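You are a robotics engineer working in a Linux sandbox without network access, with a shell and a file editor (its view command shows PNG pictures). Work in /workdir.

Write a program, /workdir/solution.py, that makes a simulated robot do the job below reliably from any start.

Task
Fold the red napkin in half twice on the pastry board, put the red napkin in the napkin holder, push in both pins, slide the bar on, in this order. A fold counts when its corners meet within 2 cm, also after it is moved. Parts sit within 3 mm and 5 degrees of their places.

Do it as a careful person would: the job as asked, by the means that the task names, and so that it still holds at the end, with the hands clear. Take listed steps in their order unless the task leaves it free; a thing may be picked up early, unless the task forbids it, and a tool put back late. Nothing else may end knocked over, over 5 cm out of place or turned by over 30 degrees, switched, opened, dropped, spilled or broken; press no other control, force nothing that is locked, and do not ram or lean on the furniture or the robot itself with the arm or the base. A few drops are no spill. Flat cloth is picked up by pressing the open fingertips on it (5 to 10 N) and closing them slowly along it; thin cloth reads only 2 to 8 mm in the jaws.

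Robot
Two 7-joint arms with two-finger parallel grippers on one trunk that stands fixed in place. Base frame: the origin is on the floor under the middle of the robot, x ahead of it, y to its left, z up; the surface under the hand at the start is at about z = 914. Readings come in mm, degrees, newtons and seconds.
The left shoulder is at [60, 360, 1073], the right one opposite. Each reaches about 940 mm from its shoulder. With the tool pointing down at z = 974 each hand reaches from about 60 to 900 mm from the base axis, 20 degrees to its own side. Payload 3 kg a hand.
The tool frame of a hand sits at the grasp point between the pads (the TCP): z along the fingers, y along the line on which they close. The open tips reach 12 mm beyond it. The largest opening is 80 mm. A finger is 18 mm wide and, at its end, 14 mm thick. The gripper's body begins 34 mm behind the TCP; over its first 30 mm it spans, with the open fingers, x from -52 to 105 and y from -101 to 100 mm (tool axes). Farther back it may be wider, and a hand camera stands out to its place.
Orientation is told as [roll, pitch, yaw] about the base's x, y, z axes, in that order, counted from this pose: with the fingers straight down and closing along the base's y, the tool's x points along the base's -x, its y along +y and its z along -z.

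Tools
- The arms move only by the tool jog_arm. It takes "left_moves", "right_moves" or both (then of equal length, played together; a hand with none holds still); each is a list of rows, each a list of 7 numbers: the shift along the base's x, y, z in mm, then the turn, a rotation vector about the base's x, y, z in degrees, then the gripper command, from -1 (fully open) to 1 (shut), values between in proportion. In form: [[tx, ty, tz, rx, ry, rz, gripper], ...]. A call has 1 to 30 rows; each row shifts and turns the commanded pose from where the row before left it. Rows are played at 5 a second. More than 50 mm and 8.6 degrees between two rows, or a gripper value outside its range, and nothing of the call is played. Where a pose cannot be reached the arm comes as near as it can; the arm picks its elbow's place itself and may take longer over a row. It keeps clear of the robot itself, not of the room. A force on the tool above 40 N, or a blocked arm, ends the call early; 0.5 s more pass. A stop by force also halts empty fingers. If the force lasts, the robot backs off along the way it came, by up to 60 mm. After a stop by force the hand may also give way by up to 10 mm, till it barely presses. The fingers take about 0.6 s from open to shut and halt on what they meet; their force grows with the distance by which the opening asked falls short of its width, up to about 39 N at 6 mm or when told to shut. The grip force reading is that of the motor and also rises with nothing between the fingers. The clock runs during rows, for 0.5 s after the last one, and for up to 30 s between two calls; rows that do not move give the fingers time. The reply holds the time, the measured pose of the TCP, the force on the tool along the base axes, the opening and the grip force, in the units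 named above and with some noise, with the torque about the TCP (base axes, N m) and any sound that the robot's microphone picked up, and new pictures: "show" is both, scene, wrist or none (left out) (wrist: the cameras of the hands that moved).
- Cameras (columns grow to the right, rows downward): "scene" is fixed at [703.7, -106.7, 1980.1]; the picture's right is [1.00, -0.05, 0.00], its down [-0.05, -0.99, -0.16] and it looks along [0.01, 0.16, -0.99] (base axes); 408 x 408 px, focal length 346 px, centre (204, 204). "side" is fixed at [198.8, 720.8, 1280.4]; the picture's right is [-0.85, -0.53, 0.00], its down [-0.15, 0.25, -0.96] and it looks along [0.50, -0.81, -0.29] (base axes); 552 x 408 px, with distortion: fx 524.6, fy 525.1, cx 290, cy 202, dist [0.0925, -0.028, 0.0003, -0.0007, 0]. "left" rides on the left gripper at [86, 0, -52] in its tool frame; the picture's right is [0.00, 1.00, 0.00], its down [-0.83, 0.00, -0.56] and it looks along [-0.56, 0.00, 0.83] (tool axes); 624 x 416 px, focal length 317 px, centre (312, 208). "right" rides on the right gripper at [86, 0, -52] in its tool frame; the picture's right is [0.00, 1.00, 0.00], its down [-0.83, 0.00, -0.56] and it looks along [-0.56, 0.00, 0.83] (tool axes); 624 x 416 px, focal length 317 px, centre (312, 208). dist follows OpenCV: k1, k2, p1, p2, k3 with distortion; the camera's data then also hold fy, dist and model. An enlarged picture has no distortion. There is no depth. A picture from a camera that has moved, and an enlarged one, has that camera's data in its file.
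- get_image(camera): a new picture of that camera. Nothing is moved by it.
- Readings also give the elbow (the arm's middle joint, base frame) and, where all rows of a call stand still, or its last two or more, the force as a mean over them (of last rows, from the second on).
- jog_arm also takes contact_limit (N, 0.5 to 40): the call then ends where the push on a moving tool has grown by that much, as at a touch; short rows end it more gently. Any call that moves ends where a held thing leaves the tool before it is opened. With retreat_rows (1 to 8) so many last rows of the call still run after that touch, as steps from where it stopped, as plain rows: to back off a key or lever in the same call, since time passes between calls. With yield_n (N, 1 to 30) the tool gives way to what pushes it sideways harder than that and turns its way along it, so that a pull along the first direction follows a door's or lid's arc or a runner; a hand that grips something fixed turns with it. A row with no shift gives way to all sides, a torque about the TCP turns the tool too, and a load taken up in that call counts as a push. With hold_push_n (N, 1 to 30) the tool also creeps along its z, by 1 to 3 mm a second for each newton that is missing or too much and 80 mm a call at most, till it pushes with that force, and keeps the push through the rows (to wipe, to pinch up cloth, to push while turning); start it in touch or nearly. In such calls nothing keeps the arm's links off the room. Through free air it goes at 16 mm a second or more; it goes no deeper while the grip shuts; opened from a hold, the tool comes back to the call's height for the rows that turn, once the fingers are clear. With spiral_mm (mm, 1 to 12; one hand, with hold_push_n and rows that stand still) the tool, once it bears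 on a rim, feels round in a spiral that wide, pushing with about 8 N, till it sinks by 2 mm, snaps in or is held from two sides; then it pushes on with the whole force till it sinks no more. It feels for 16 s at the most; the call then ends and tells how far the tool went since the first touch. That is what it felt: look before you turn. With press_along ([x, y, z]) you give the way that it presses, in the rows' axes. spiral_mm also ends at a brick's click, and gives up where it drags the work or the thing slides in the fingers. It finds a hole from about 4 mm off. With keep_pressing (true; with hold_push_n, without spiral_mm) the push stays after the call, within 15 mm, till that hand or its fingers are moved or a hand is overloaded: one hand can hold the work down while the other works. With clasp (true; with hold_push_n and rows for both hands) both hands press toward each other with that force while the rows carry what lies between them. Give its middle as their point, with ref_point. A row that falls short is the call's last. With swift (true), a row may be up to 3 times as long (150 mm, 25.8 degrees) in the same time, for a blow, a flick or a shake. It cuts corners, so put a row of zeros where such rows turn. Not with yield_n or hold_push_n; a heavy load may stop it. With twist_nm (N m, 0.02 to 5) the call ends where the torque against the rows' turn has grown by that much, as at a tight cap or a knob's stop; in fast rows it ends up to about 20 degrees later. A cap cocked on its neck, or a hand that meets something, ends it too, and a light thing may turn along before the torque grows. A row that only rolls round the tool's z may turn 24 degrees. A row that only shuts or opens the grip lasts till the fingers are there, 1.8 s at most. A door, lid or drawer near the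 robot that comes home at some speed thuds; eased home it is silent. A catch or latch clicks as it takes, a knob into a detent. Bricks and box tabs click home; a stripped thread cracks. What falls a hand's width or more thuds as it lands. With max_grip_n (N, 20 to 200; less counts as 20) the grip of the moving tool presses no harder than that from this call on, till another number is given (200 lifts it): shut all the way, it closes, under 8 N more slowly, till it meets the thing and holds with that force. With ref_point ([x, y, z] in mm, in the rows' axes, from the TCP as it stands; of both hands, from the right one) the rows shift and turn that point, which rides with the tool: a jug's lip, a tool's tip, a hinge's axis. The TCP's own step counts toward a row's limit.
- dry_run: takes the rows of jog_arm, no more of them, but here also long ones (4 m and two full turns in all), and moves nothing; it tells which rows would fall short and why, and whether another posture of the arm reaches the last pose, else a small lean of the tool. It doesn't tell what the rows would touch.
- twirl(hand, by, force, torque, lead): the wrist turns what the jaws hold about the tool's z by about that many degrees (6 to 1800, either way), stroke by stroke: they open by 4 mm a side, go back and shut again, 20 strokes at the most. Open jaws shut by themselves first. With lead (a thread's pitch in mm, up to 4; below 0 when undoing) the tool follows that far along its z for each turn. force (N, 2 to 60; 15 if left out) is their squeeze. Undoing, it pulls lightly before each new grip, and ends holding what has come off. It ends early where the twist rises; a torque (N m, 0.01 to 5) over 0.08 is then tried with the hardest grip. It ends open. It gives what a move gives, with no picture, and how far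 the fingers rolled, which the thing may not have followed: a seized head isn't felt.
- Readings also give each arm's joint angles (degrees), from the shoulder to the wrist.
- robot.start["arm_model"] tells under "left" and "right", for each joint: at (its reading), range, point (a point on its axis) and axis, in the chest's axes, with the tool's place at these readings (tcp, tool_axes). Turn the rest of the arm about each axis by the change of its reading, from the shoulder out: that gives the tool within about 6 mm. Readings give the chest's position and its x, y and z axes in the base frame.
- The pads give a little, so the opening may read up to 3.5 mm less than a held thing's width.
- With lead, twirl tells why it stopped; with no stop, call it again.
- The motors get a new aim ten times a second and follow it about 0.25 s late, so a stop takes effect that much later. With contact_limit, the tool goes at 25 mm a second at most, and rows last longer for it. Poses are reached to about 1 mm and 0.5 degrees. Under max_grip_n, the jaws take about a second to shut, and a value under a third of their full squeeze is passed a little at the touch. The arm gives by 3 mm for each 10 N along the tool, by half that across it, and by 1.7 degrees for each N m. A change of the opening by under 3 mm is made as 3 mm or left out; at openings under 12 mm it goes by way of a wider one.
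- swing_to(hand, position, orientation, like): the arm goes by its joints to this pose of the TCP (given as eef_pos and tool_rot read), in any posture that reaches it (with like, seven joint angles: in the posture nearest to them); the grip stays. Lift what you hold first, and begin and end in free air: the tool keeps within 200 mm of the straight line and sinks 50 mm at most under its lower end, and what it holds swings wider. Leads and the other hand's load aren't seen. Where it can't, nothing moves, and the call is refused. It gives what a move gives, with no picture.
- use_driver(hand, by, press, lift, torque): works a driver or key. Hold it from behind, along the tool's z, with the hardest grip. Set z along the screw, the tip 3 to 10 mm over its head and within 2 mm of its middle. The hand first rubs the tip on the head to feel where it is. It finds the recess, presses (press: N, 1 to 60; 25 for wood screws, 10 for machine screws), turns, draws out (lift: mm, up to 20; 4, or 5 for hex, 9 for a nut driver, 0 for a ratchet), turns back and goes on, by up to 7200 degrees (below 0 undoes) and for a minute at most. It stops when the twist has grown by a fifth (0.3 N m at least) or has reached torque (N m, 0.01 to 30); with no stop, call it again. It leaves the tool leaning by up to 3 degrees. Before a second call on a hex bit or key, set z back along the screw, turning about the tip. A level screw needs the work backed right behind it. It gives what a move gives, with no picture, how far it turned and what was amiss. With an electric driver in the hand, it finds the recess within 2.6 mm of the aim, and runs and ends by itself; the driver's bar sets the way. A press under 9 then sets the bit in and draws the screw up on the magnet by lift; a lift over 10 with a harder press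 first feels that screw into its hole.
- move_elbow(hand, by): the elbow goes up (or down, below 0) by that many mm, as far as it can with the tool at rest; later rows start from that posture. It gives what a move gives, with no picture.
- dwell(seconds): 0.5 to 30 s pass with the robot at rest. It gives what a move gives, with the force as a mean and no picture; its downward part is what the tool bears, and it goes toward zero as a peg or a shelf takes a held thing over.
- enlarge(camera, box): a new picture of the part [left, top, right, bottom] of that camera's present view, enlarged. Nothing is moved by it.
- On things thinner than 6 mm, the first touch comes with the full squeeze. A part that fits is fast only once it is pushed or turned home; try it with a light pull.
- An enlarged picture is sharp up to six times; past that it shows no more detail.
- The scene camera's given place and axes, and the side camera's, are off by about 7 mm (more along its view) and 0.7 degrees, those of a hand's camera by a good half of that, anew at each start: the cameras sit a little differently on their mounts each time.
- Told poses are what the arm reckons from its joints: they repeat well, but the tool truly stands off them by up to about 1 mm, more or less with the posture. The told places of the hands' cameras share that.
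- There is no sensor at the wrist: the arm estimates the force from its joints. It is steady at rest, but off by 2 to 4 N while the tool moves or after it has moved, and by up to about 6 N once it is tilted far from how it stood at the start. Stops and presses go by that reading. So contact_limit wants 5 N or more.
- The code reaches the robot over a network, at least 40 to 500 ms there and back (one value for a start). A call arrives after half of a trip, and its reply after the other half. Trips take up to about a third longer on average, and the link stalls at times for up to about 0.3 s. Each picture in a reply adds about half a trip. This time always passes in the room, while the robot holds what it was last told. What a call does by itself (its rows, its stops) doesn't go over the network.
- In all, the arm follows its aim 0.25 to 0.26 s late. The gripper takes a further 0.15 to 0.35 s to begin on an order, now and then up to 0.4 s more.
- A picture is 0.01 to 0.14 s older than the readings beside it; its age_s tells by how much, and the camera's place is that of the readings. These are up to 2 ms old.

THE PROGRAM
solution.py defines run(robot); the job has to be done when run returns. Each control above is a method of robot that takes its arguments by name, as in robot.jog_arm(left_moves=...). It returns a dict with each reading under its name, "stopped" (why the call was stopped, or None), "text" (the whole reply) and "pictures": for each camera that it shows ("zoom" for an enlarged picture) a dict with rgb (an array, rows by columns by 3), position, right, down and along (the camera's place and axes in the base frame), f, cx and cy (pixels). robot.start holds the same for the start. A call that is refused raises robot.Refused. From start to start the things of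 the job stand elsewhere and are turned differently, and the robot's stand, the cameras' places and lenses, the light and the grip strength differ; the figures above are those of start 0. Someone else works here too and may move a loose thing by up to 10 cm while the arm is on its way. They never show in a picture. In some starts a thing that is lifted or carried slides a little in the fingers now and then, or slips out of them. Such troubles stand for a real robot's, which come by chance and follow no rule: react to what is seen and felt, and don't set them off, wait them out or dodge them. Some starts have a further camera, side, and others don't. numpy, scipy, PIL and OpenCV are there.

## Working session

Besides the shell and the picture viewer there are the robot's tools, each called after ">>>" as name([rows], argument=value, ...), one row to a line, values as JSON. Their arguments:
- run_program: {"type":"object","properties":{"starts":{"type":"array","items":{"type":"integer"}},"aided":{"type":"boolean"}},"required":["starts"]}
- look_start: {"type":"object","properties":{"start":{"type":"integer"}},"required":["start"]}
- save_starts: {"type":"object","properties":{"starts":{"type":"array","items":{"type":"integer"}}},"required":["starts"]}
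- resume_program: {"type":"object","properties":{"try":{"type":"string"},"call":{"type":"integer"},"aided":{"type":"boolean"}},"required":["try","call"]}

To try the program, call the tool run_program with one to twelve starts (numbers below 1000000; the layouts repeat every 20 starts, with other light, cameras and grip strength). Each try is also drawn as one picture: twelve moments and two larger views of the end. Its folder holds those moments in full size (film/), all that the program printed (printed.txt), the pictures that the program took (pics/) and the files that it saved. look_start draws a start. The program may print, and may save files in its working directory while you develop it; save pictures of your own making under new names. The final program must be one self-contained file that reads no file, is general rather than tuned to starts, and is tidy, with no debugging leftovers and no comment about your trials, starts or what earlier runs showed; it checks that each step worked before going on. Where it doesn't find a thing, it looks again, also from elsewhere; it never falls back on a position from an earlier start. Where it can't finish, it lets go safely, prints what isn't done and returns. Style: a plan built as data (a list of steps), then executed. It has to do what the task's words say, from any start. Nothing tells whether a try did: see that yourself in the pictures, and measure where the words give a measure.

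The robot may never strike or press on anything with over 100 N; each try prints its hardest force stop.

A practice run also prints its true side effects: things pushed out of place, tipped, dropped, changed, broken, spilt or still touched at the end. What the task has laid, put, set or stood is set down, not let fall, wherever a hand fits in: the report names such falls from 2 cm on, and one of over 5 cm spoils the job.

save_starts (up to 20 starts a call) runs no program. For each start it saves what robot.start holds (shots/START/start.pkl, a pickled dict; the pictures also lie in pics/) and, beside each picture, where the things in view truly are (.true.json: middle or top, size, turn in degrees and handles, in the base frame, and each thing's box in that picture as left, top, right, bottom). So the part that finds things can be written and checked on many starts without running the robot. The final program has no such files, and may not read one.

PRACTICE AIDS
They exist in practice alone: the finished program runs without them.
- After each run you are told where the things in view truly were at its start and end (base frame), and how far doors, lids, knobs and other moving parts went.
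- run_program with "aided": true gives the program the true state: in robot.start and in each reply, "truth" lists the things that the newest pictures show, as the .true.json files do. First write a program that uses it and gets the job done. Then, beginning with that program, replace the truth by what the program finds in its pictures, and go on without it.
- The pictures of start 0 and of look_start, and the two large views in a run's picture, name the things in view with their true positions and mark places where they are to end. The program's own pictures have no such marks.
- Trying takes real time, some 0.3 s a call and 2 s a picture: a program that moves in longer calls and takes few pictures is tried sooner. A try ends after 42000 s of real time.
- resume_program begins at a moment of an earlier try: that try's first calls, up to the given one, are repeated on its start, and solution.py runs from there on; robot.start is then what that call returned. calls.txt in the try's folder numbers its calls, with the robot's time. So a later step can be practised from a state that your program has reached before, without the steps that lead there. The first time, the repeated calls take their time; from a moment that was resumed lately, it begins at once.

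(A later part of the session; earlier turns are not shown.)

>>> run_program(starts=[448,449,450,451,452,453,454,455,456,457,458,459])

```text
start 448: the program ran to its end; ended at 409 s after 198 calls; force stops 0; side effects: none; picture: runs/081_start448/film.png
truly, at the start (base frame, mm): red napkin middle [757.0, 6.0, 927.0], its own corners [[610.0, 152.0, 927.0], [606.0, -129.0, 924.0], [901.0, -144.0, 927.0], [908.0, 149.0, 927.0]], 98% lying open; pastry board top [794.0, 11.0, 926.0], turned -88.0 degrees; napkin holder top [690.0, -300.0, 922.0], turned 0.0 degrees; weight bar middle [708.0, 317.0, 923.0], turned 4.0 degrees; brass pin middle [576.0, 423.0, 946.0], turned -117.0 degrees; brass pin middle [621.0, 401.0, 946.0], turned -117.0 degrees; pin block middle [598.0, 412.0, 924.0], turned -27.0 degrees; bottle stopper middle [661.0, 253.0, 924.0], turned -174.0 degrees; napkin holder middle [690.0, -300.0, 927.0], turned 0.0 degrees; pastry board middle [794.0, 11.0, 920.0], turned -88.0 degrees
truly, at the end (base frame, mm): red napkin middle [693.0, -299.0, 924.0], its own corners [[763.0, -227.0, 925.0], [760.0, -228.0, 924.0], [765.0, -231.0, 923.0], [763.0, -226.0, 926.0]], 25% lying open; pastry board top [794.0, 8.0, 926.0], turned -88.0 degrees; napkin holder top [690.0, -300.0, 922.0], turned 0.0 degrees; weight bar middle [691.0, -299.0, 949.0], turned 1.0 degrees; brass pin middle [574.0, -301.0, 950.0], turned -112.0 degrees; brass pin middle [806.0, -299.0, 950.0], turned -106.0 degrees; pin block middle [598.0, 412.0, 924.0], turned -27.0 degrees; napkin holder middle [690.0, -300.0, 927.0], turned 0.0 degrees; bottle stopper middle [661.0, 253.0, 924.0], turned -174.0 degrees; cutlery drawer middle [736.0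, -255.0, 786.0], slid to 0.0 (shut 0.0, open 380.0); towel drawer middle [737.0, 172.0, 787.0], slid to 0.0 (shut 0.0, open 380.0); wrap drawer middle [740.0, 527.0, 789.0], slid to 0.0 (shut 0.0, open 380.0); pastry board middle [794.0, 8.0, 920.0], turned -88.0 degrees; tea towel middle [960.0, 501.0, 917.0], its own corners [[793.0, 615.0, 915.0], [795.0, 611.0, 917.0], [802.0, 612.0, 918.0], [807.0, 612.0, 920.0]], 27% lying open
truly, parts that move: cutlery drawer slides from 0 (shut) to 380 (open) mm: 0 at the start, 0 to 0 on the way, 0 at the end; towel drawer slides from 0 (shut) to 380 (open) mm: 0 at the start, 0 to 0 on the way, 0 at the end; wrap drawer slides from 0 (shut) to 380 (open) mm: 0 at the start, 0 to 0 on the way, 0 at the end
Done.

start 449: the program ran to its end; ended at 390 s after 216 calls; force stops 0; side effects: none; picture: runs/081_start449/film.png
truly, at the start (base frame, mm): red napkin middle [746.0, 9.0, 928.0], its own corners [[603.0, 159.0, 927.0], [591.0, -122.0, 927.0], [887.0, -144.0, 927.0], [901.0, 149.0, 926.0]], 98% lying open; pastry board top [714.0, 13.0, 926.0], turned -91.0 degrees; napkin holder top [690.0, -300.0, 922.0], turned 0.0 degrees; weight bar middle [822.0, 308.0, 923.0], turned 4.0 degrees; brass pin middle [677.0, 406.0, 946.0], turned -117.0 degrees; brass pin middle [722.0, 383.0, 946.0], turned -117.0 degrees; napkin holder middle [690.0, -300.0, 927.0], turned 0.0 degrees; pastry board middle [714.0, 13.0, 920.0], turned -91.0 degrees; bottle stopper middle [661.0, 254.0, 924.0], turned -174.0 degrees; pin block middle [699.0, 395.0, 924.0], turned -27.0 degrees; cutlery drawer middle [736.0, -255.0, 786.0], slid to 0.0 (shut 0.0, open 380.0)
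truly, at the end (base frame, mm): red napkin middle [692.0, -305.0, 924.0], its own corners [[763.0, -233.0, 925.0], [760.0, -235.0, 924.0], [764.0, -237.0, 923.0], [763.0, -232.0, 926.0]], 26% lying open; pastry board top [714.0, 13.0, 926.0], turned -91.0 degrees; napkin holder top [690.0, -300.0, 922.0], turned 0.0 degrees; weight bar middle [689.0, -300.0, 949.0], turned 0.0 degrees; brass pin middle [574.0, -299.0, 950.0], turned -105.0 degrees; brass pin middle [806.0, -300.0, 950.0], turned -119.0 degrees; napkin holder middle [690.0, -300.0, 927.0], turned 0.0 degrees; bottle stopper middle [661.0, 254.0, 924.0], turned -174.0 degrees; pin block middle [698.0, 395.0, 924.0], turned -27.0 degrees; cutlery drawer middle [736.0, -255.0, 786.0], slid to 0.0 (shut 0.0, open 380.0); towel drawer middle [737.0, 172.0, 787.0], slid to 0.0 (shut 0.0, open 380.0); pastry board middle [714.0, 13.0, 920.0], turned -91.0 degrees; tea towel middle [960.0, 502.0, 917.0], its own corners [[793.0, 616.0, 915.0], [795.0, 611.0, 917.0], [802.0, 612.0, 918.0], [806.0, 612.0, 920.0]], 27% lying open
truly, parts that move: cutlery drawer slides from 0 (shut) to 380 (open) mm: 0 at the start, 0 to 0 on the way, 0 at the end; towel drawer slides from 0 (shut) to 380 (open) mm: 0 at the start, 0 to 0 on the way, 0 at the end; wrap drawer slides from 0 (shut) to 380 (open) mm: 0 at the start, 0 to 0 on the way, 0 at the end
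put in the near pin: stopped in row 4 (left hand): the held thing left the tool; the commanded pose is now the measured one
Done.

start 450: the program ran to its end; ended at 459 s after 266 calls; force stops 0; side effects: none; picture: runs/081_start450/film.png
truly, at the start (base frame, mm): red napkin middle [727.0, 42.0, 928.0], its own corners [[573.0, 180.0, 927.0], [582.0, -100.0, 927.0], [879.0, -101.0, 927.0], [871.0, 193.0, 927.0]], 98% lying open; pastry board top [730.0, 16.0, 926.0], turned -88.0 degrees; napkin holder top [690.0, -300.0, 922.0], turned 0.0 degrees; weight bar middle [750.0, 328.0, 923.0], turned 0.0 degrees; brass pin middle [622.0, 393.0, 946.0], turned -83.0 degrees; brass pin middle [672.0, 399.0, 946.0], turned -83.0 degrees; napkin holder middle [690.0, -300.0, 927.0], turned 0.0 degrees; pin block middle [647.0, 396.0, 924.0], turned 7.0 degrees; bottle stopper middle [661.0, 253.0, 924.0], turned -174.0 degrees; pastry board middle [730.0, 16.0, 920.0], turned -88.0 degrees; cutlery drawer middle [736.0, -255.0, 786.0], slid to 0.0 (shut 0.0, open 380.0)
truly, at the end (base frame, mm): red napkin middle [693.0, -304.0, 924.0], its own corners [[764.0, -233.0, 925.0], [761.0, -234.0, 924.0], [765.0, -236.0, 923.0], [764.0, -231.0, 926.0]], 26% lying open; pastry board top [730.0, 16.0, 926.0], turned -88.0 degrees; napkin holder top [690.0, -300.0, 922.0], turned 0.0 degrees; weight bar middle [691.0, -300.0, 949.0], turned 0.0 degrees; brass pin middle [806.0, -301.0, 950.0], turned -75.0 degrees; brass pin middle [574.0, -300.0, 950.0], turned 2.0 degrees; pin block middle [648.0, 396.0, 924.0], turned 7.0 degrees; napkin holder middle [690.0, -300.0, 927.0], turned 0.0 degrees; bottle stopper middle [661.0, 253.0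, 924.0], turned -174.0 degrees; cutlery drawer middle [736.0, -255.0, 786.0], slid to 0.0 (shut 0.0, open 380.0); towel drawer middle [737.0, 172.0, 787.0], slid to 0.0 (shut 0.0, open 380.0); pastry board middle [730.0, 16.0, 920.0], turned -88.0 degrees; tea towel middle [960.0, 501.0, 917.0], its own corners [[793.0, 615.0, 915.0], [795.0, 611.0, 917.0], [802.0, 612.0, 918.0], [807.0, 612.0, 920.0]], 27% lying open
truly, parts that move: cutlery drawer slides from 0 (shut) to 380 (open) mm: 0 at the start, 0 to 0 on the way, 0 at the end; towel drawer slides from 0 (shut) to 380 (open) mm: 0 at the start, 0 to 0 on the way, 0 at the end; wrap drawer slides from 0 (shut) to 380 (open) mm: 0 at the start, 0 to 0 on the way, 0 at the end
put in the near pin: stopped in row 4 (right hand): the held thing left the tool; the commanded pose is now the measured one
slide the bar on: stopped in row 12 (left hand): the held thing left the tool; the commanded pose is now the measured one
Done.

start 451: the program ran to its end; ended at 617 s after 400 calls; force stops 0; side effects: none; picture: runs/081_start451/film.png
truly, at the start (base frame, mm): red napkin middle [728.0, 9.0, 928.0], its own corners [[563.0, 133.0, 927.0], [596.0, -146.0, 927.0], [892.0, -120.0, 927.0], [858.0, 172.0, 927.0]], 98% lying open; pastry board top [736.0, 25.0, 926.0], turned -88.0 degrees; napkin holder top [690.0, -300.0, 922.0], turned 0.0 degrees; weight bar middle [727.0, 319.0, 923.0], turned 6.0 degrees; brass pin middle [599.0, 405.0, 946.0], turned -109.0 degrees; brass pin middle [647.0, 388.0, 946.0], turned -109.0 degrees; pin block middle [623.0, 396.0, 924.0], turned -19.0 degrees; napkin holder middle [690.0, -300.0, 927.0], turned 0.0 degrees; bottle stopper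 middle [661.0, 253.0, 924.0], turned -174.0 degrees; pastry board middle [736.0, 25.0, 920.0], turned -88.0 degrees
truly, at the end (base frame, mm): red napkin middle [692.0, -302.0, 924.0], its own corners [[763.0, -230.0, 925.0], [760.0, -232.0, 924.0], [764.0, -234.0, 923.0], [763.0, -229.0, 926.0]], 26% lying open; pastry board top [736.0, 25.0, 926.0], turned -88.0 degrees; napkin holder top [690.0, -300.0, 922.0], turned 0.0 degrees; weight bar middle [689.0, -301.0, 949.0], turned 0.0 degrees; brass pin middle [574.0, -300.0, 950.0], turned 135.0 degrees; brass pin middle [806.0, -301.0, 950.0], turned -105.0 degrees; pin block middle [623.0, 396.0, 924.0], turned -19.0 degrees; napkin holder middle [690.0, -300.0, 927.0], turned 0.0 degrees; bottle stopper middle [661.0, 253.0, 924.0], turned -174.0 degrees; cutlery drawer middle [736.0, -255.0, 786.0], slid to 0.0 (shut 0.0, open 380.0); towel drawer middle [737.0, 172.0, 787.0], slid to 0.0 (shut 0.0, open 380.0); pastry board middle [736.0, 25.0, 920.0], turned -88.0 degrees; wrap drawer middle [740.0, 527.0, 789.0], slid to 0.0 (shut 0.0, open 380.0); tea towel middle [960.0, 501.0, 917.0], its own corners [[793.0, 615.0, 915.0], [795.0, 611.0, 917.0], [802.0, 612.0, 918.0], [807.0, 612.0, 920.0]], 27% lying open
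truly, parts that move: cutlery drawer slides from 0 (shut) to 380 (open) mm: 0 at the start, 0 to 0 on the way, 0 at the end; towel drawer slides from 0 (shut) to 380 (open) mm: 0 at the start, 0 to 0 on the way, 0 at the end; wrap drawer slides from 0 (shut) to 380 (open) mm: 0 at the start, 0 to 0 on the way, 0 at the end
put in the near pin: stopped in row 5 (right hand): the held thing left the tool; the commanded pose is now the measured one
put in the near pin: stopped in row 5 (right hand): the held thing left the tool; the commanded pose is now the measured one
put in the near pin: stopped in row 1 (left hand): the held thing left the tool; the commanded pose is now the measured one
put in the near pin: stopped in row 3 (left hand): the held thing left the tool; the commanded pose is now the measured one
put in the near pin: stopped in row 4 (left hand): the held thing left the tool; the commanded pose is now the measured one
slide the bar on: stopped in row 8 (right hand): the held thing left the tool; the commanded pose is now the measured one
Done.

start 452: the program ran to its end; ended at 302 s after 192 calls; force stops 0; side effects: none; picture: runs/081_start452/film.png
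truly, at the start (base frame, mm): red napkin middle [731.0, 40.0, 927.0], its own corners [[583.0, 181.0, 915.0], [587.0, -100.0, 915.0], [880.0, -105.0, 927.0], [877.0, 189.0, 927.0]], 97% lying open; pastry board top [786.0, 19.0, 926.0], turned -88.0 degrees; napkin holder top [690.0, -300.0, 922.0], turned 0.0 degrees; weight bar middle [778.0, 369.0, 923.0], turned -91.0 degrees; brass pin middle [672.0, 322.0, 946.0], turned -58.0 degrees; brass pin middle [714.0, 348.0, 946.0], turned -58.0 degrees; bottle stopper middle [661.0, 253.0, 924.0], turned -174.0 degrees; pin block middle [693.0, 335.0, 924.0], turned 32.0 degrees; napkin holder middle [690.0, -300.0, 927.0], turned 0.0 degrees; pastry board middle [786.0, 19.0, 920.0], turned -88.0 degrees; cutlery drawer middle [736.0, -255.0, 786.0], slid to 0.0 (shut 0.0, open 380.0); towel drawer middle [737.0, 172.0, 787.0], slid to 0.0 (shut 0.0, open 380.0)
truly, at the end (base frame, mm): red napkin middle [695.0, -301.0, 924.0], its own corners [[764.0, -229.0, 925.0], [761.0, -229.0, 924.0], [768.0, -233.0, 923.0], [764.0, -228.0, 926.0]], 27% lying open; pastry board top [786.0, 19.0, 926.0], turned -88.0 degrees; napkin holder top [692.0, -300.0, 922.0], turned 0.0 degrees; weight bar middle [691.0, -300.0, 949.0], turned 0.0 degrees; brass pin middle [808.0, -300.0, 950.0], turned -47.0 degrees; brass pin middle [576.0, -300.0, 950.0], turned -53.0 degrees; pin block middle [694.0, 335.0, 924.0], turned 32.0 degrees; bottle stopper middle [661.0, 253.0, 924.0], turned -174.0 degrees; napkin holder middle [692.0, -300.0, 927.0], turned 0.0 degrees; cutlery drawer middle [736.0, -255.0, 786.0], slid to 0.0 (shut 0.0, open 380.0); towel drawer middle [737.0, 172.0, 787.0], slid to 0.0 (shut 0.0, open 380.0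); wrap drawer middle [740.0, 527.0, 789.0], slid to 0.0 (shut 0.0, open 380.0); pastry board middle [786.0, 19.0, 920.0], turned -88.0 degrees; tea towel middle [960.0, 501.0, 917.0], its own corners [[793.0, 615.0, 915.0], [795.0, 611.0, 917.0], [802.0, 612.0, 918.0], [807.0, 612.0, 920.0]], 27% lying open
truly, parts that move: cutlery drawer slides from 0 (shut) to 380 (open) mm: 0 at the start, 0 to 0 on the way, 0 at the end; towel drawer slides from 0 (shut) to 380 (open) mm: 0 at the start, 0 to 0 on the way, 0 at the end; wrap drawer slides from 0 (shut) to 380 (open) mm: 0 at the start, 0 to 0 on the way, 0 at the end
Done.

start 453: the program ran to its end; ended at 327 s after 205 calls; force stops 0; side effects: none; picture: runs/081_start453/film.png
truly, at the start (base frame, mm): red napkin middle [744.0, -12.0, 928.0], its own corners [[596.0, 133.0, 927.0], [593.0, -148.0, 927.0], [889.0, -161.0, 927.0], [894.0, 132.0, 927.0]], 99% lying open; pastry board top [763.0, -20.0, 926.0], turned -87.0 degrees; napkin holder top [690.0, -350.0, 922.0], turned 0.0 degrees; weight bar middle [701.0, 270.0, 923.0], turned 5.0 degrees; brass pin middle [646.0, 379.0, 946.0], turned -100.0 degrees; brass pin middle [696.0, 371.0, 946.0], turned -100.0 degrees; bottle stopper middle [661.0, 203.0, 924.0], turned -174.0 degrees; pin block middle [671.0, 375.0, 924.0], turned -10.0 degrees; napkin holder middle [690.0, -350.0, 927.0], turned 0.0 degrees
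truly, at the end (base frame, mm): red napkin middle [689.0, -351.0, 925.0], its own corners [[756.0, -275.0, 925.0], [762.0, -285.0, 924.0], [763.0, -284.0, 923.0], [755.0, -275.0, 925.0]], 26% lying open; pastry board top [763.0, -20.0, 926.0], turned -87.0 degrees; napkin holder top [689.0, -351.0, 922.0], turned 0.0 degrees; weight bar middle [688.0, -352.0, 949.0], turned 0.0 degrees; brass pin middle [572.0, -352.0, 950.0], turned -105.0 degrees; brass pin middle [805.0, -350.0, 950.0], turned -105.0 degrees; pin block middle [669.0, 375.0, 924.0], turned -10.0 degrees; napkin holder middle [689.0, -351.0, 927.0], turned 0.0 degrees; bottle stopper middle [661.0, 203.0, 924.0], turned -174.0 degrees; cutlery drawer middle [736.0, -305.0, 786.0], slid to 0.0 (shut 0.0, open 380.0); pastry board middle [763.0, -20.0, 920.0], turned -87.0 degrees; towel drawer middle [737.0, 122.0, 787.0], slid to 0.0 (shut 0.0, open 380.0); tea towel middle [960.0, 451.0, 917.0], its own corners [[793.0, 565.0, 915.0], [795.0, 561.0, 917.0], [802.0, 562.0, 918.0], [807.0, 562.0, 920.0]], 27% lying open
truly, parts that move: cutlery drawer slides from 0 (shut) to 380 (open) mm: 0 at the start, 0 to 0 on the way, 0 at the end; towel drawer slides from 0 (shut) to 380 (open) mm: 0 at the start, 0 to 0 on the way, 0 at the end; wrap drawer slides from 0 (shut) to 380 (open) mm: 0 at the start, 0 to 0 on the way, 0 at the end
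slide the bar on: stopped in row 1 (left hand): the held thing left the tool; the commanded pose is now the measured one
Done.

start 454: the program ran to its end; ended at 279 s after 191 calls; force stops 0; side effects: none; picture: runs/081_start454/film.png
truly, at the start (base frame, mm): red napkin middle [747.0, -16.0, 926.0], its own corners [[592.0, 119.0, 915.0], [615.0, -165.0, 915.0], [903.0, -152.0, 927.0], [886.0, 140.0, 927.0]], 96% lying open; pastry board top [817.0, -31.0, 926.0], turned -89.0 degrees; napkin holder top [690.0, -350.0, 922.0], turned 0.0 degrees; weight bar middle [666.0, 273.0, 923.0], turned 1.0 degrees; brass pin middle [682.0, 367.0, 946.0], turned -108.0 degrees; brass pin middle [730.0, 351.0, 946.0], turned -108.0 degrees; bottle stopper middle [661.0, 203.0, 924.0], turned -174.0 degrees; pin block middle [706.0, 359.0, 924.0], turned -18.0 degrees; napkin holder middle [690.0, -350.0, 927.0], turned 0.0 degrees; pastry board middle [817.0, -31.0, 920.0], turned -89.0 degrees; towel drawer middle [737.0, 122.0, 787.0], slid to 0.0 (shut 0.0, open 380.0)
truly, at the end (base frame, mm): red napkin middle [692.0, -353.0, 924.0], its own corners [[763.0, -280.0, 925.0], [759.0, -281.0, 924.0], [765.0, -285.0, 923.0], [763.0, -280.0, 926.0]], 26% lying open; pastry board top [818.0, -33.0, 926.0], turned -89.0 degrees; napkin holder top [690.0, -351.0, 922.0], turned 0.0 degrees; weight bar middle [689.0, -352.0, 949.0], turned 0.0 degrees; brass pin middle [574.0, -352.0, 950.0], turned -105.0 degrees; brass pin middle [806.0, -351.0, 950.0], turned -105.0 degrees; napkin holder middle [690.0, -351.0, 927.0], turned 0.0 degrees; pin block middle [706.0, 359.0, 924.0], turned -18.0 degrees; bottle stopper middle [661.0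, 203.0, 924.0], turned -174.0 degrees; cutlery drawer middle [736.0, -305.0, 786.0], slid to 0.0 (shut 0.0, open 380.0); wrap drawer middle [740.0, 477.0, 789.0], slid to 0.0 (shut 0.0, open 380.0); towel drawer middle [737.0, 122.0, 787.0], slid to 0.0 (shut 0.0, open 380.0); pastry board middle [818.0, -33.0, 920.0], turned -89.0 degrees; tea towel middle [960.0, 451.0, 917.0], its own corners [[793.0, 565.0, 915.0], [795.0, 561.0, 917.0], [802.0, 562.0, 918.0], [807.0, 562.0, 920.0]], 27% lying open
truly, parts that move: towel drawer slides from 0 (shut) to 380 (open) mm: 0 at the start, 0 to 0 on the way, 0 at the end; cutlery drawer slides from 0 (shut) to 380 (open) mm: 0 at the start, 0 to 0 on the way, 0 at the end; wrap drawer slides from 0 (shut) to 380 (open) mm: 0 at the start, 0 to 0 on the way, 0 at the end
Done.

start 455: the program ran to its end; ended at 347 s after 194 calls; force stops 0; side effects: none; picture: runs/081_start455/film.png
truly, at the start (base frame, mm): red napkin middle [731.0, 3.0, 928.0], its own corners [[590.0, 155.0, 927.0], [574.0, -126.0, 927.0], [869.0, -152.0, 927.0], [888.0, 141.0, 927.0]], 97% lying open; pastry board top [754.0, 20.0, 926.0], turned -90.0 degrees; napkin holder top [690.0, -300.0, 922.0], turned 0.0 degrees; weight bar middle [713.0, 332.0, 923.0], turned -2.0 degrees; brass pin middle [668.0, 391.0, 946.0], turned -91.0 degrees; brass pin middle [718.0, 390.0, 946.0], turned -91.0 degrees; napkin holder middle [690.0, -300.0, 927.0], turned 0.0 degrees; pastry board middle [754.0, 20.0, 920.0], turned -90.0 degrees
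truly, at the end (base frame, mm): red napkin middle [692.0, -304.0, 924.0], its own corners [[763.0, -233.0, 925.0], [761.0, -235.0, 924.0], [764.0, -236.0, 923.0], [763.0, -233.0, 926.0]], 26% lying open; pastry board top [754.0, 20.0, 926.0], turned -90.0 degrees; napkin holder top [690.0, -300.0, 922.0], turned 0.0 degrees; weight bar middle [689.0, -300.0, 949.0], turned 0.0 degrees; brass pin middle [806.0, -300.0, 950.0], turned -97.0 degrees; brass pin middle [574.0, -300.0, 950.0], turned -97.0 degrees; napkin holder middle [690.0, -300.0, 927.0], turned 0.0 degrees; bottle stopper middle [661.0, 254.0, 924.0], turned -174.0 degrees; pin block middle [689.0, 390.0, 924.0], turned -1.0 degrees; cutlery drawer middle [736.0, -255.0, 786.0], slid to 0.0 (shut 0.0, open 380.0); towel drawer middle [737.0, 172.0, 787.0], slid to 0.0 (shut 0.0, open 380.0); pastry board middle [754.0, 20.0, 920.0], turned -90.0 degrees; wrap drawer middle [740.0, 527.0, 789.0], slid to 0.0 (shut 0.0, open 380.0); tea towel middle [960.0, 502.0, 917.0], its own corners [[793.0, 616.0, 915.0], [795.0, 611.0, 917.0], [802.0, 612.0, 918.0], [806.0, 612.0, 920.0]], 27% lying open
truly, parts that move: cutlery drawer slides from 0 (shut) to 380 (open) mm: 0 at the start, 0 to 0 on the way, 0 at the end; towel drawer slides from 0 (shut) to 380 (open) mm: 0 at the start, 0 to 0 on the way, 0 at the end; wrap drawer slides from 0 (shut) to 380 (open) mm: 0 at the start, 0 to 0 on the way, 0 at the end
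Done.

start 456: the program ran to its end; ended at 441 s after 272 calls; force stops 0; side effects: none; picture: runs/081_start456/film.png
truly, at the start (base frame, mm): red napkin middle [745.0, 10.0, 927.0], its own corners [[586.0, 139.0, 915.0], [609.0, -141.0, 927.0], [905.0, -123.0, 927.0], [879.0, 169.0, 927.0]], 97% lying open; pastry board top [787.0, 7.0, 926.0], turned -89.0 degrees; napkin holder top [690.0, -300.0, 922.0], turned 0.0 degrees; weight bar middle [672.0, 322.0, 923.0], turned 6.0 degrees; brass pin middle [706.0, 423.0, 946.0], turned -108.0 degrees; brass pin middle [754.0, 407.0, 946.0], turned -108.0 degrees; napkin holder middle [690.0, -300.0, 927.0], turned 0.0 degrees; bottle stopper middle [661.0, 253.0, 924.0], turned -174.0 degrees; pin block middle [730.0, 415.0, 924.0], turned -18.0 degrees; pastry board middle [787.0, 7.0, 920.0], turned -89.0 degrees; cutlery drawer middle [736.0, -255.0, 786.0], slid to 0.0 (shut 0.0, open 380.0)
truly, at the end (base frame, mm): red napkin middle [694.0, -302.0, 924.0], its own corners [[766.0, -232.0, 925.0], [763.0, -234.0, 924.0], [767.0, -236.0, 923.0], [766.0, -231.0, 926.0]], 26% lying open; pastry board top [787.0, 7.0, 926.0], turned -89.0 degrees; napkin holder top [690.0, -300.0, 922.0], turned 0.0 degrees; weight bar middle [691.0, -299.0, 949.0], turned 0.0 degrees; brass pin middle [574.0, -300.0, 950.0], turned 15.0 degrees; brass pin middle [806.0, -300.0, 950.0], turned -105.0 degrees; napkin holder middle [690.0, -300.0, 927.0], turned 0.0 degrees; bottle stopper middle [661.0, 253.0, 924.0], turned -174.0 degrees; pin block middle [732.0, 415.0, 924.0], turned -17.0 degrees; cutlery drawer middle [736.0, -255.0, 786.0], slid to 0.0 (shut 0.0, open 380.0); towel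 drawer middle [737.0, 172.0, 787.0], slid to 0.0 (shut 0.0, open 380.0); wrap drawer middle [740.0, 527.0, 789.0], slid to 0.0 (shut 0.0, open 380.0); pastry board middle [787.0, 7.0, 920.0], turned -89.0 degrees; tea towel middle [960.0, 501.0, 917.0], its own corners [[793.0, 615.0, 915.0], [795.0, 611.0, 917.0], [802.0, 612.0, 918.0], [807.0, 612.0, 920.0]], 27% lying open
truly, parts that move: cutlery drawer slides from 0 (shut) to 380 (open) mm: 0 at the start, 0 to 0 on the way, 0 at the end; towel drawer slides from 0 (shut) to 380 (open) mm: 0 at the start, 0 to 0 on the way, 0 at the end; wrap drawer slides from 0 (shut) to 380 (open) mm: 0 at the start, 0 to 0 on the way, 0 at the end
put in the far pin: stopped in row 11 (right hand): the held thing left the tool; the commanded pose is now the measured one
put in the near pin: stopped in row 13 (left hand): the held thing left the tool; the commanded pose is now the measured one
Done.

start 457: the program ran to its end; ended at 294 s after 197 calls; force stops 0; side effects: none; picture: runs/081_start457/film.png
truly, at the start (base frame, mm): red napkin middle [758.0, 42.0, 927.0], its own corners [[606.0, 183.0, 927.0], [612.0, -98.0, 927.0], [908.0, -103.0, 927.0], [904.0, 191.0, 927.0]], 98% lying open; pastry board top [742.0, 14.0, 926.0], turned -91.0 degrees; napkin holder top [690.0, -300.0, 922.0], turned 0.0 degrees; weight bar middle [728.0, 302.0, 923.0], turned 1.0 degrees; brass pin middle [608.0, 382.0, 946.0], turned -66.0 degrees; brass pin middle [654.0, 403.0, 946.0], turned -66.0 degrees; napkin holder middle [690.0, -300.0, 927.0], turned 0.0 degrees; pin block middle [631.0, 392.0, 924.0], turned 24.0 degrees; pastry board middle [742.0, 14.0, 920.0], turned -91.0 degrees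; bottle stopper middle [661.0, 254.0, 924.0], turned -174.0 degrees; cutlery drawer middle [736.0, -255.0, 786.0], slid to 0.0 (shut 0.0, open 380.0)
truly, at the end (base frame, mm): red napkin middle [693.0, -303.0, 924.0], its own corners [[765.0, -232.0, 925.0], [761.0, -234.0, 924.0], [765.0, -235.0, 923.0], [764.0, -231.0, 926.0]], 26% lying open; pastry board top [742.0, 14.0, 926.0], turned -91.0 degrees; napkin holder top [690.0, -300.0, 922.0], turned 0.0 degrees; weight bar middle [690.0, -300.0, 949.0], turned 0.0 degrees; brass pin middle [807.0, -300.0, 950.0], turned -73.0 degrees; brass pin middle [575.0, -300.0, 950.0], turned -75.0 degrees; pin block middle [631.0, 392.0, 924.0], turned 24.0 degrees; napkin holder middle [690.0, -300.0, 927.0], turned 0.0 degrees; bottle stopper middle [661.0, 254.0, 924.0], turned -174.0 degrees; cutlery drawer middle [736.0, -255.0, 786.0], slid to 0.0 (shut 0.0, open 380.0); towel drawer middle [737.0, 172.0, 787.0], slid to 0.0 (shut 0.0, open 380.0); pastry board middle [742.0, 14.0, 920.0], turned -91.0 degrees; tea towel middle [960.0, 502.0, 917.0], its own corners [[793.0, 616.0, 915.0], [795.0, 611.0, 917.0], [802.0, 612.0, 918.0], [806.0, 612.0, 920.0]], 27% lying open
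truly, parts that move: cutlery drawer slides from 0 (shut) to 380 (open) mm: 0 at the start, 0 to 0 on the way, 0 at the end; towel drawer slides from 0 (shut) to 380 (open) mm: 0 at the start, 0 to 0 on the way, 0 at the end; wrap drawer slides from 0 (shut) to 380 (open) mm: 0 at the start, 0 to 0 on the way, 0 at the end
Done.

start 458: the program ran to its end; ended at 358 s after 199 calls; force stops 0; side effects: none; picture: runs/081_start458/film.png
truly, at the start (base frame, mm): red napkin middle [742.0, 34.0, 928.0], its own corners [[587.0, 171.0, 927.0], [599.0, -110.0, 927.0], [895.0, -107.0, 927.0], [885.0, 186.0, 927.0]], 98% lying open; pastry board top [775.0, 18.0, 926.0], turned -87.0 degrees; napkin holder top [690.0, -300.0, 922.0], turned 0.0 degrees; weight bar middle [697.0, 303.0, 923.0], turned -2.0 degrees; brass pin middle [636.0, 379.0, 946.0], turned -85.0 degrees; brass pin middle [686.0, 383.0, 946.0], turned -85.0 degrees; pin block middle [661.0, 381.0, 924.0], turned 5.0 degrees; bottle stopper middle [661.0, 253.0, 924.0], turned -174.0 degrees; napkin holder middle [690.0, -300.0, 927.0], turned 0.0 degrees; pastry board middle [775.0, 18.0, 920.0], turned -87.0 degrees
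truly, at the end (base frame, mm): red napkin middle [692.0, -302.0, 924.0], its own corners [[761.0, -228.0, 925.0], [760.0, -231.0, 924.0], [764.0, -234.0, 923.0], [762.0, -229.0, 926.0]], 26% lying open; pastry board top [775.0, 16.0, 926.0], turned -87.0 degrees; napkin holder top [690.0, -300.0, 922.0], turned 0.0 degrees; weight bar middle [691.0, -300.0, 949.0], turned 0.0 degrees; brass pin middle [806.0, -301.0, 950.0], turned -78.0 degrees; brass pin middle [574.0, -300.0, 950.0], turned -78.0 degrees; pin block middle [661.0, 381.0, 924.0], turned 5.0 degrees; napkin holder middle [690.0, -300.0, 927.0], turned 0.0 degrees; bottle stopper middle [661.0, 253.0, 924.0], turned -174.0 degrees; cutlery drawer middle [736.0, -255.0, 786.0], slid to 0.0 (shut 0.0, open 380.0); towel drawer middle [737.0, 172.0, 787.0], slid to 0.0 (shut 0.0, open 380.0); wrap drawer middle [740.0, 527.0, 789.0], slid to 0.0 (shut 0.0, open 380.0); pastry board middle [775.0, 16.0, 920.0], turned -87.0 degrees; tea towel middle [960.0, 501.0, 917.0], its own corners [[793.0, 615.0, 915.0], [795.0, 611.0, 917.0], [802.0, 612.0, 918.0], [807.0, 612.0, 920.0]], 27% lying open
truly, parts that move: cutlery drawer slides from 0 (shut) to 380 (open) mm: 0 at the start, 0 to 0 on the way, 0 at the end; towel drawer slides from 0 (shut) to 380 (open) mm: 0 at the start, 0 to 0 on the way, 0 at the end; wrap drawer slides from 0 (shut) to 380 (open) mm: 0 at the start, 0 to 0 on the way, 0 at the end
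Done.

start 459: the program ran to its end; ended at 290 s after 191 calls; force stops 0; side effects: none; picture: runs/081_start459/film.png
truly, at the start (base frame, mm): red napkin middle [737.0, 0.0, 928.0], its own corners [[582.0, 137.0, 927.0], [593.0, -143.0, 927.0], [890.0, -142.0, 927.0], [880.0, 152.0, 927.0]], 98% lying open; pastry board top [768.0, 18.0, 926.0], turned -88.0 degrees; napkin holder top [690.0, -300.0, 922.0], turned 0.0 degrees; weight bar middle [676.0, 331.0, 923.0], turned -1.0 degrees; brass pin middle [695.0, 401.0, 946.0], turned -91.0 degrees; brass pin middle [745.0, 399.0, 946.0], turned -91.0 degrees; bottle stopper middle [661.0, 253.0, 924.0], turned -174.0 degrees; pin block middle [720.0, 400.0, 924.0], turned -1.0 degrees; napkin holder middle [690.0, -300.0, 927.0], turned 0.0 degrees; pastry board middle [768.0, 18.0, 920.0], turned -88.0 degrees; towel drawer middle [737.0, 172.0, 787.0], slid to 0.0 (shut 0.0, open 380.0)
truly, at the end (base frame, mm): red napkin middle [692.0, -304.0, 924.0], its own corners [[766.0, -234.0, 925.0], [763.0, -237.0, 924.0], [766.0, -239.0, 923.0], [766.0, -233.0, 926.0]], 26% lying open; pastry board top [768.0, 18.0, 926.0], turned -88.0 degrees; napkin holder top [690.0, -300.0, 922.0], turned 0.0 degrees; weight bar middle [688.0, -300.0, 949.0], turned 0.0 degrees; brass pin middle [805.0, -300.0, 950.0], turned -94.0 degrees; brass pin middle [573.0, -300.0, 950.0], turned -93.0 degrees; napkin holder middle [690.0, -300.0, 927.0], turned 0.0 degrees; bottle stopper middle [661.0, 253.0, 924.0], turned -174.0 degrees; pin block middle [720.0, 400.0, 924.0], turned -1.0 degrees; cutlery drawer middle [736.0, -255.0, 786.0], slid to 0.0 (shut 0.0, open 380.0); towel drawer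 middle [737.0, 172.0, 787.0], slid to 0.0 (shut 0.0, open 380.0); wrap drawer middle [740.0, 527.0, 789.0], slid to 0.0 (shut 0.0, open 380.0); pastry board middle [768.0, 18.0, 920.0], turned -88.0 degrees; tea towel middle [960.0, 501.0, 917.0], its own corners [[793.0, 615.0, 915.0], [795.0, 611.0, 917.0], [802.0, 612.0, 918.0], [807.0, 612.0, 920.0]], 27% lying open
truly, parts that move: towel drawer slides from 0 (shut) to 380 (open) mm: 0 at the start, 0 to 0 on the way, 0 at the end; cutlery drawer slides from 0 (shut) to 380 (open) mm: 0 at the start, 0 to 0 on the way, 0 at the end; wrap drawer slides from 0 (shut) to 380 (open) mm: 0 at the start, 0 to 0 on the way, 0 at the end
Done.
```

View /workdir/runs/081_start451/film.png

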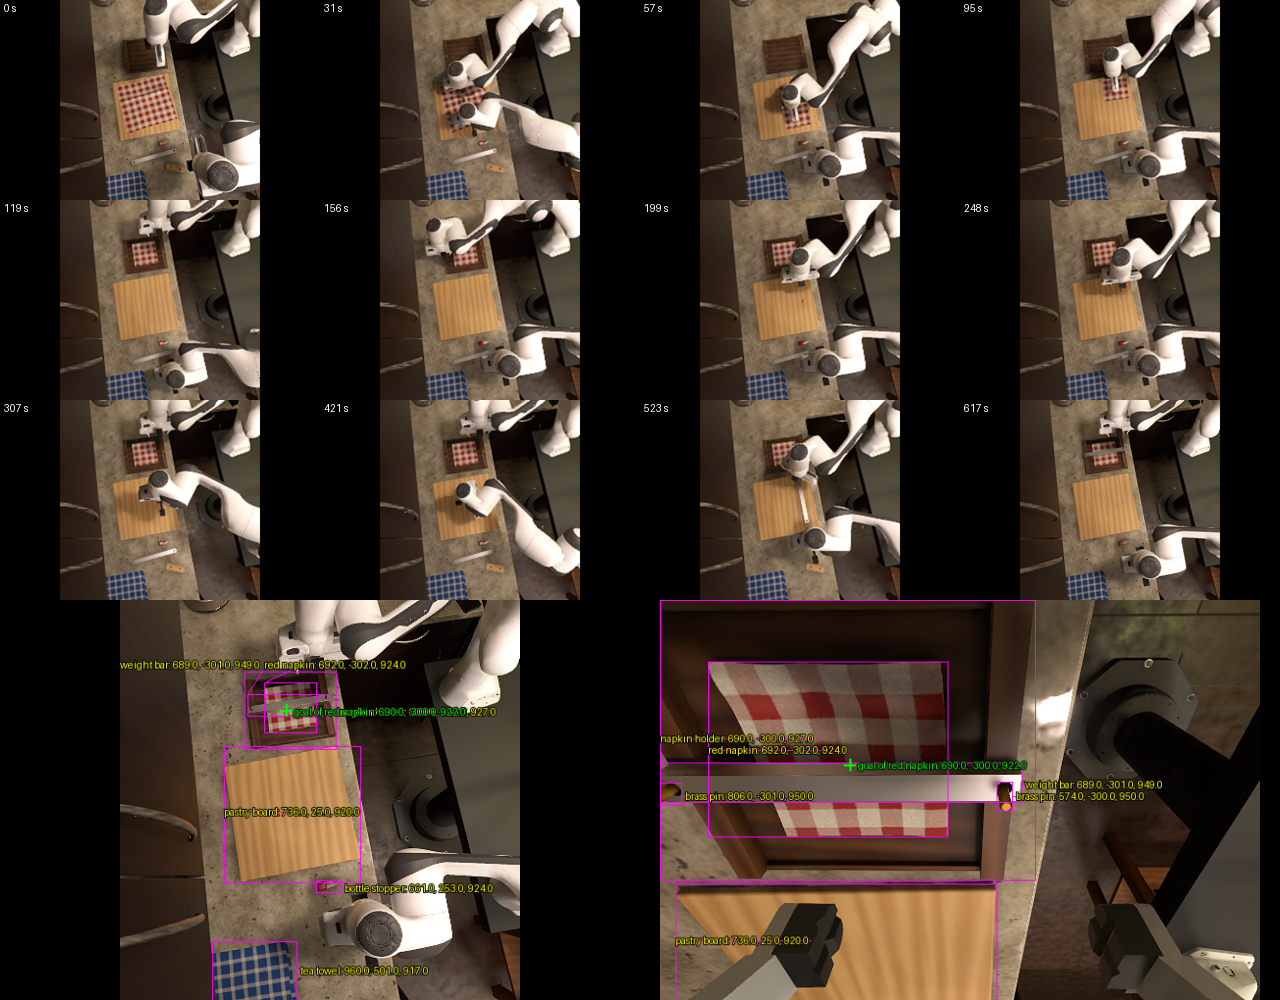

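```bash
cd /workdir && cmp solution.py solution_081.py && cat src/1_head.py src/2_arms.py
```

```text
"""Fold the napkin twice, lay it in its holder, push in the pins, slide the bar on.

Everything is found with the two hand cameras, which are first calibrated on the counter.
Neither arm reaches both the parts and the holder, so the left hand sets each part down on
the cleared board and the right hand takes it from there.
Units are mm, degrees and newtons, in the base frame.
"""
import itertools
import math
from contextlib import suppress
from functools import partial
from typing import Callable, NamedTuple, Optional

import cv2
import numpy as np
from numpy.lib.stride_tricks import sliding_window_view
from scipy.optimize import least_squares, minimize
from scipy.spatial.transform import Rotation

LEFT, RIGHT = HANDS = ("left", "right")
SIDE = {LEFT: 1, RIGHT: -1}
OTHER = {LEFT: RIGHT, RIGHT: LEFT}
X, Y, Z = np.eye(3)

# The robot.
DOWN = np.diag([-1.0, 1.0, -1.0])
SHOULDER = {h: np.array([60.0, 360.0 * SIDE[h], 1073.0]) for h in HANDS}
FLANGE, WRIST_OFFSET, WRIST_REACH = 207, 88, 703
TIP = 12                # from the TCP to the fingertips
FINGER = (18, 14)       # width and thickness of a fingertip
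STIFFNESS = 2.3         # N for each mm that a hand is told to go into a surface
EMPTY_GAP = 0.9         # shut jaws that read less hold nothing

# The things.
COUNTER = 914
NAPKIN = 296
BOARD_SIZE, BOARD_TOP = 350, COUNTER + 12
HOLDER_FLOOR, HOLDER_TOP, HOLDER_INSIDE = COUNTER + 8, COUNTER + 26, 210
BLOCK_TOP, BLOCK_DEPTH = COUNTER + 20, 16
PIN_LENGTH, PIN_RADIUS, PIN_SPACING, SOCKET_DEPTH = 56, 4, 232, 18
BAR_LENGTH, BAR_WIDTH, BAR_HEIGHT = 254, 22, 18
PIN_SHOWING = {BOARD_TOP: PIN_LENGTH, BLOCK_TOP: PIN_LENGTH - BLOCK_DEPTH,
               HOLDER_TOP: PIN_LENGTH - SOCKET_DEPTH}


class Failed(Exception):
    """A step did not work."""


class Lost(Failed):
    """A thing is nowhere to be seen, so that there is no use in trying again."""


# ---------------------------------------------------------------- geometry

def vec(*values):
    return np.array(values, float)


def norm(v):
    return float(np.linalg.norm(v))


def unit(v):
    return v / norm(v)


def at(p, z):
    return vec(p[0], p[1], z)


def heading(v):
    return math.degrees(math.atan2(v[1], v[0]))


def toward(angle):
    return vec(math.cos(math.radians(angle)), math.sin(math.radians(angle)), 0)


def wrap(angle, period):
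    return (angle + period / 2) % period - period / 2


def turn(rotvec):
    return Rotation.from_rotvec(rotvec, degrees=True).as_matrix()


def turn_between(a, b):
    return Rotation.from_matrix(b @ a.T).as_rotvec(degrees=True)


def tool(yaw, lean=0.0, azimuth=None):
    """Axes of a hand that points down, yawed, with its fingers then leant toward an azimuth."""
    azimuth = yaw if azimuth is None else azimuth
    return turn(lean * toward(azimuth - 90)) @ turn(yaw * Z) @ DOWN


def in_reach(hand, p, axes):
    z = axes[:, 2]
    d = p - FLANGE * z - SHOULDER[hand]
    return math.hypot(d @ z, norm(d - (d @ z) * z) - WRIST_OFFSET) < WRIST_REACH


def least_lean(hand, *stops):
    """The smallest lean with which a hand reaches every (point, yaw, azimuth)."""
    for lean in range(41):
        if all(in_reach(hand, p, tool(yaw, lean, azimuth)) for p, yaw, azimuth in stops):
            return lean
    raise Failed(f"the {hand} hand does not reach that far")


def tip_drop(axes, gap):
    """How far the lowest corner of the fingertips lies below the TCP."""
    return float(np.abs(axes[2]) @ [FINGER[0] / 2, gap / 2 + FINGER[1], TIP])


class Rect(NamedTuple):
    """A level rectangle: u runs along its length and w across it, to the left of u."""
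    centre: np.ndarray
    yaw: float
    length: float = 0.0
    width: float = 0.0

    @property
    def u(self):
        return toward(self.yaw)

    @property
    def w(self):
        return toward(self.yaw + 90)

    def point(self, along, across=0.0, up=0.0):
        return self.centre + self.u * along + self.w * across + Z * up

    def corner(self, end, side):
        return self.point(end * self.length / 2, side * self.width / 2)

    def corners(self):
        return np.array([self.corner(end, side) for end in (-1, 1) for side in (-1, 1)])

    def margin(self, p):
        """How far points lie inside the nearest edge."""
        d = p - self.centre
        return np.minimum(self.length / 2 - np.abs(d @ self.u), self.width / 2 - np.abs(d @ self.w))


def bounding_rect(points, yaw=0.0):
    """The rectangle of least diagonal round the points, with u within 45 degrees of yaw."""
    hull = points[cv2.convexHull(np.float32(points[:, :2]), returnPoints=False).ravel()]
    yaw = min(yaw + np.arange(-45, 45, 0.1), key=lambda a: norm(np.ptp(hull @ turn(a * Z), axis=0)))
    axes = turn(yaw * Z)
    low, high = (points @ axes).min(0), (points @ axes).max(0)
    return Rect(axes @ (low + high) / 2, yaw, *(high - low)[:2])


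# ---------------------------------------------------------------- motion

class Arms:
    """Moves the hands to absolute poses, keeping track of what they were last told."""

    def __init__(self, robot):
        self.robot = robot
        self.reply = robot.start
        self.aim = {h: self.pose(h) for h in HANDS}
        self.opening = dict.fromkeys(HANDS, 80)

    def pos(self, hand):
        return vec(*self.reply[hand + "_eef_pos"])

    def pose(self, hand):
        angles = self.reply[hand + "_tool_rot"]
        return self.pos(hand), Rotation.from_euler("xyz", angles, degrees=True).as_matrix() @ DOWN

    def gap(self, hand):
        return self.reply[hand + "_finger_gap"]

    def load(self, hand):
        return self.reply[hand + "_contact_force"][2]

    def holds(self, hand):
        return self.opening[hand] == 0 and self.gap(hand) > EMPTY_GAP

    def play(self, paths, open_to=None, **options):
        """Play equally long lists of poses. Tells whether the hands got to their end.

        With open_to, the jaws open evenly on the way.
        """
        count = len(next(iter(paths.values())))
        grips = {h: 1 - np.linspace(self.opening[h], open_to or self.opening[h], count + 1)[1:] / 40
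                 for h in paths}
        self.opening.update({h: open_to or self.opening[h] for h in paths})
        for first in range(0, count, 30):
            moves = {}
            for hand, path in paths.items():
                poses = [self.aim[hand]] + path[first:first + 30]
                moves[hand + "_moves"] = [
                    np.r_[q - p, turn_between(a, b), grip].tolist()
                    for (p, a), (q, b), grip in zip(poses, poses[1:], grips[hand][first:])]
                self.aim[hand] = poses[-1]
            self.reply = self.robot.jog_arm(**moves, **options)
            astray = any(norm(self.aim[h][0] - self.pos(h)) > 22 for h in paths)
            if self.reply["stopped"] or "out of reach" in self.reply["text"] or astray:
                self.aim.update({h: self.pose(h) for h in paths})
                return False
        return True

    def attempt(self, goals, step=40.0, turn_step=8.2, **options):
        """Take each hand through (waypoints..., end axes or None) in straight lines."""
        routes = {h: [self.aim[h][0], *goal[:-1]] for h, goal in goals.items()}
        turns = {h: np.zeros(3) if goal[-1] is None else turn_between(self.aim[h][1], goal[-1])
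                 for h, goal in goals.items()}
        legs = np.max([np.linalg.norm(np.diff(r, axis=0), axis=1) for r in routes.values()], 0)
        legs += 1e-3
        rows = max(legs.sum() / step, max(norm(t) for t in turns.values()) / turn_step)
        counts = np.ceil(rows * legs / legs.sum()).astype(int)
        paths = {}
        for hand, route in routes.items():
            points = [a + (b - a) * k / n for a, b, n in zip(route, route[1:], counts)
                      for k in range(1, n + 1)]
            paths[hand] = [(p, turn(turns[hand] * k / len(points)) @ self.aim[hand][1])
                           for k, p in enumerate(points, 1)]
        return self.play(paths, **options)

    def move(self, goals, step=40.0, **options):
        if not self.attempt(goals, step, **options):
            raise Failed(self.reply["stopped"] or "a hand fell short of its goal")

    def settle(self, hands):
        """In free air, take out what is left between the aim and the measured pose."""
        for _ in range(3):
            paths = {h: [self.aim[h]] for h in hands
                     if norm((self.aim[h][0] - self.pos(h)) * vec(1, 1, 0.5)) > 0.7
                     or norm(turn_between(self.aim[h][1], self.pose(h)[1])) > 0.35}
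            if not paths:
                return
            self.aim.update({h: self.pose(h) for h in paths})
            self.play(paths)

    def shift(self, offsets, step=40.0):
        self.move({h: (self.aim[h][0] + d, None) for h, d in offsets.items()}, step)

    def jaws(self, hands, opening, rows=1):
        self.opening.update(dict.fromkeys(hands, opening))
        self.play({h: [self.aim[h]] * rows for h in hands})

    def press(self, forces, surface, spots=None):
        """Lower the fingertips on a surface till each hand pushes with its force.

        Gives for each hand the commanded height at which it would just touch.
        """
        spots = spots or {h: self.aim[h][0] for h in forces}
        level = {h: surface + tip_drop(self.aim[h][1], self.opening[h]) for h in forces}
        self.move({h: (at(spots[h], level[h] + 22), at(spots[h], level[h] + 5), None)
                   for h in forces}, step=25)
        free = {h: self.load(h) for h in forces}
        down = {h: 5 + forces[h] / STIFFNESS for h in forces}
        for _ in range(6):
            self.shift({h: -Z * d for h, d in down.items()}, step=4)
            push = {h: self.load(h) - free[h] for h in forces}
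            down = {h: float(np.clip((forces[h] - push[h]) / STIFFNESS, -2.5, 2.5))
                    for h in forces if not -1.5 < push[h] - forces[h] < 2}
            if not down:
                return {h: self.aim[h][0][2] + push[h] / STIFFNESS for h in forces}
        raise Failed("the fingertips do not settle on the surface")

    def feel_in(self, hand):
        """Feel round in a small spiral till the held part drops into place."""
        self.play({hand: [self.aim[hand]] * 2}, hold_push_n=12, spiral_mm=4)
        self.aim[hand] = self.pose(hand)
```

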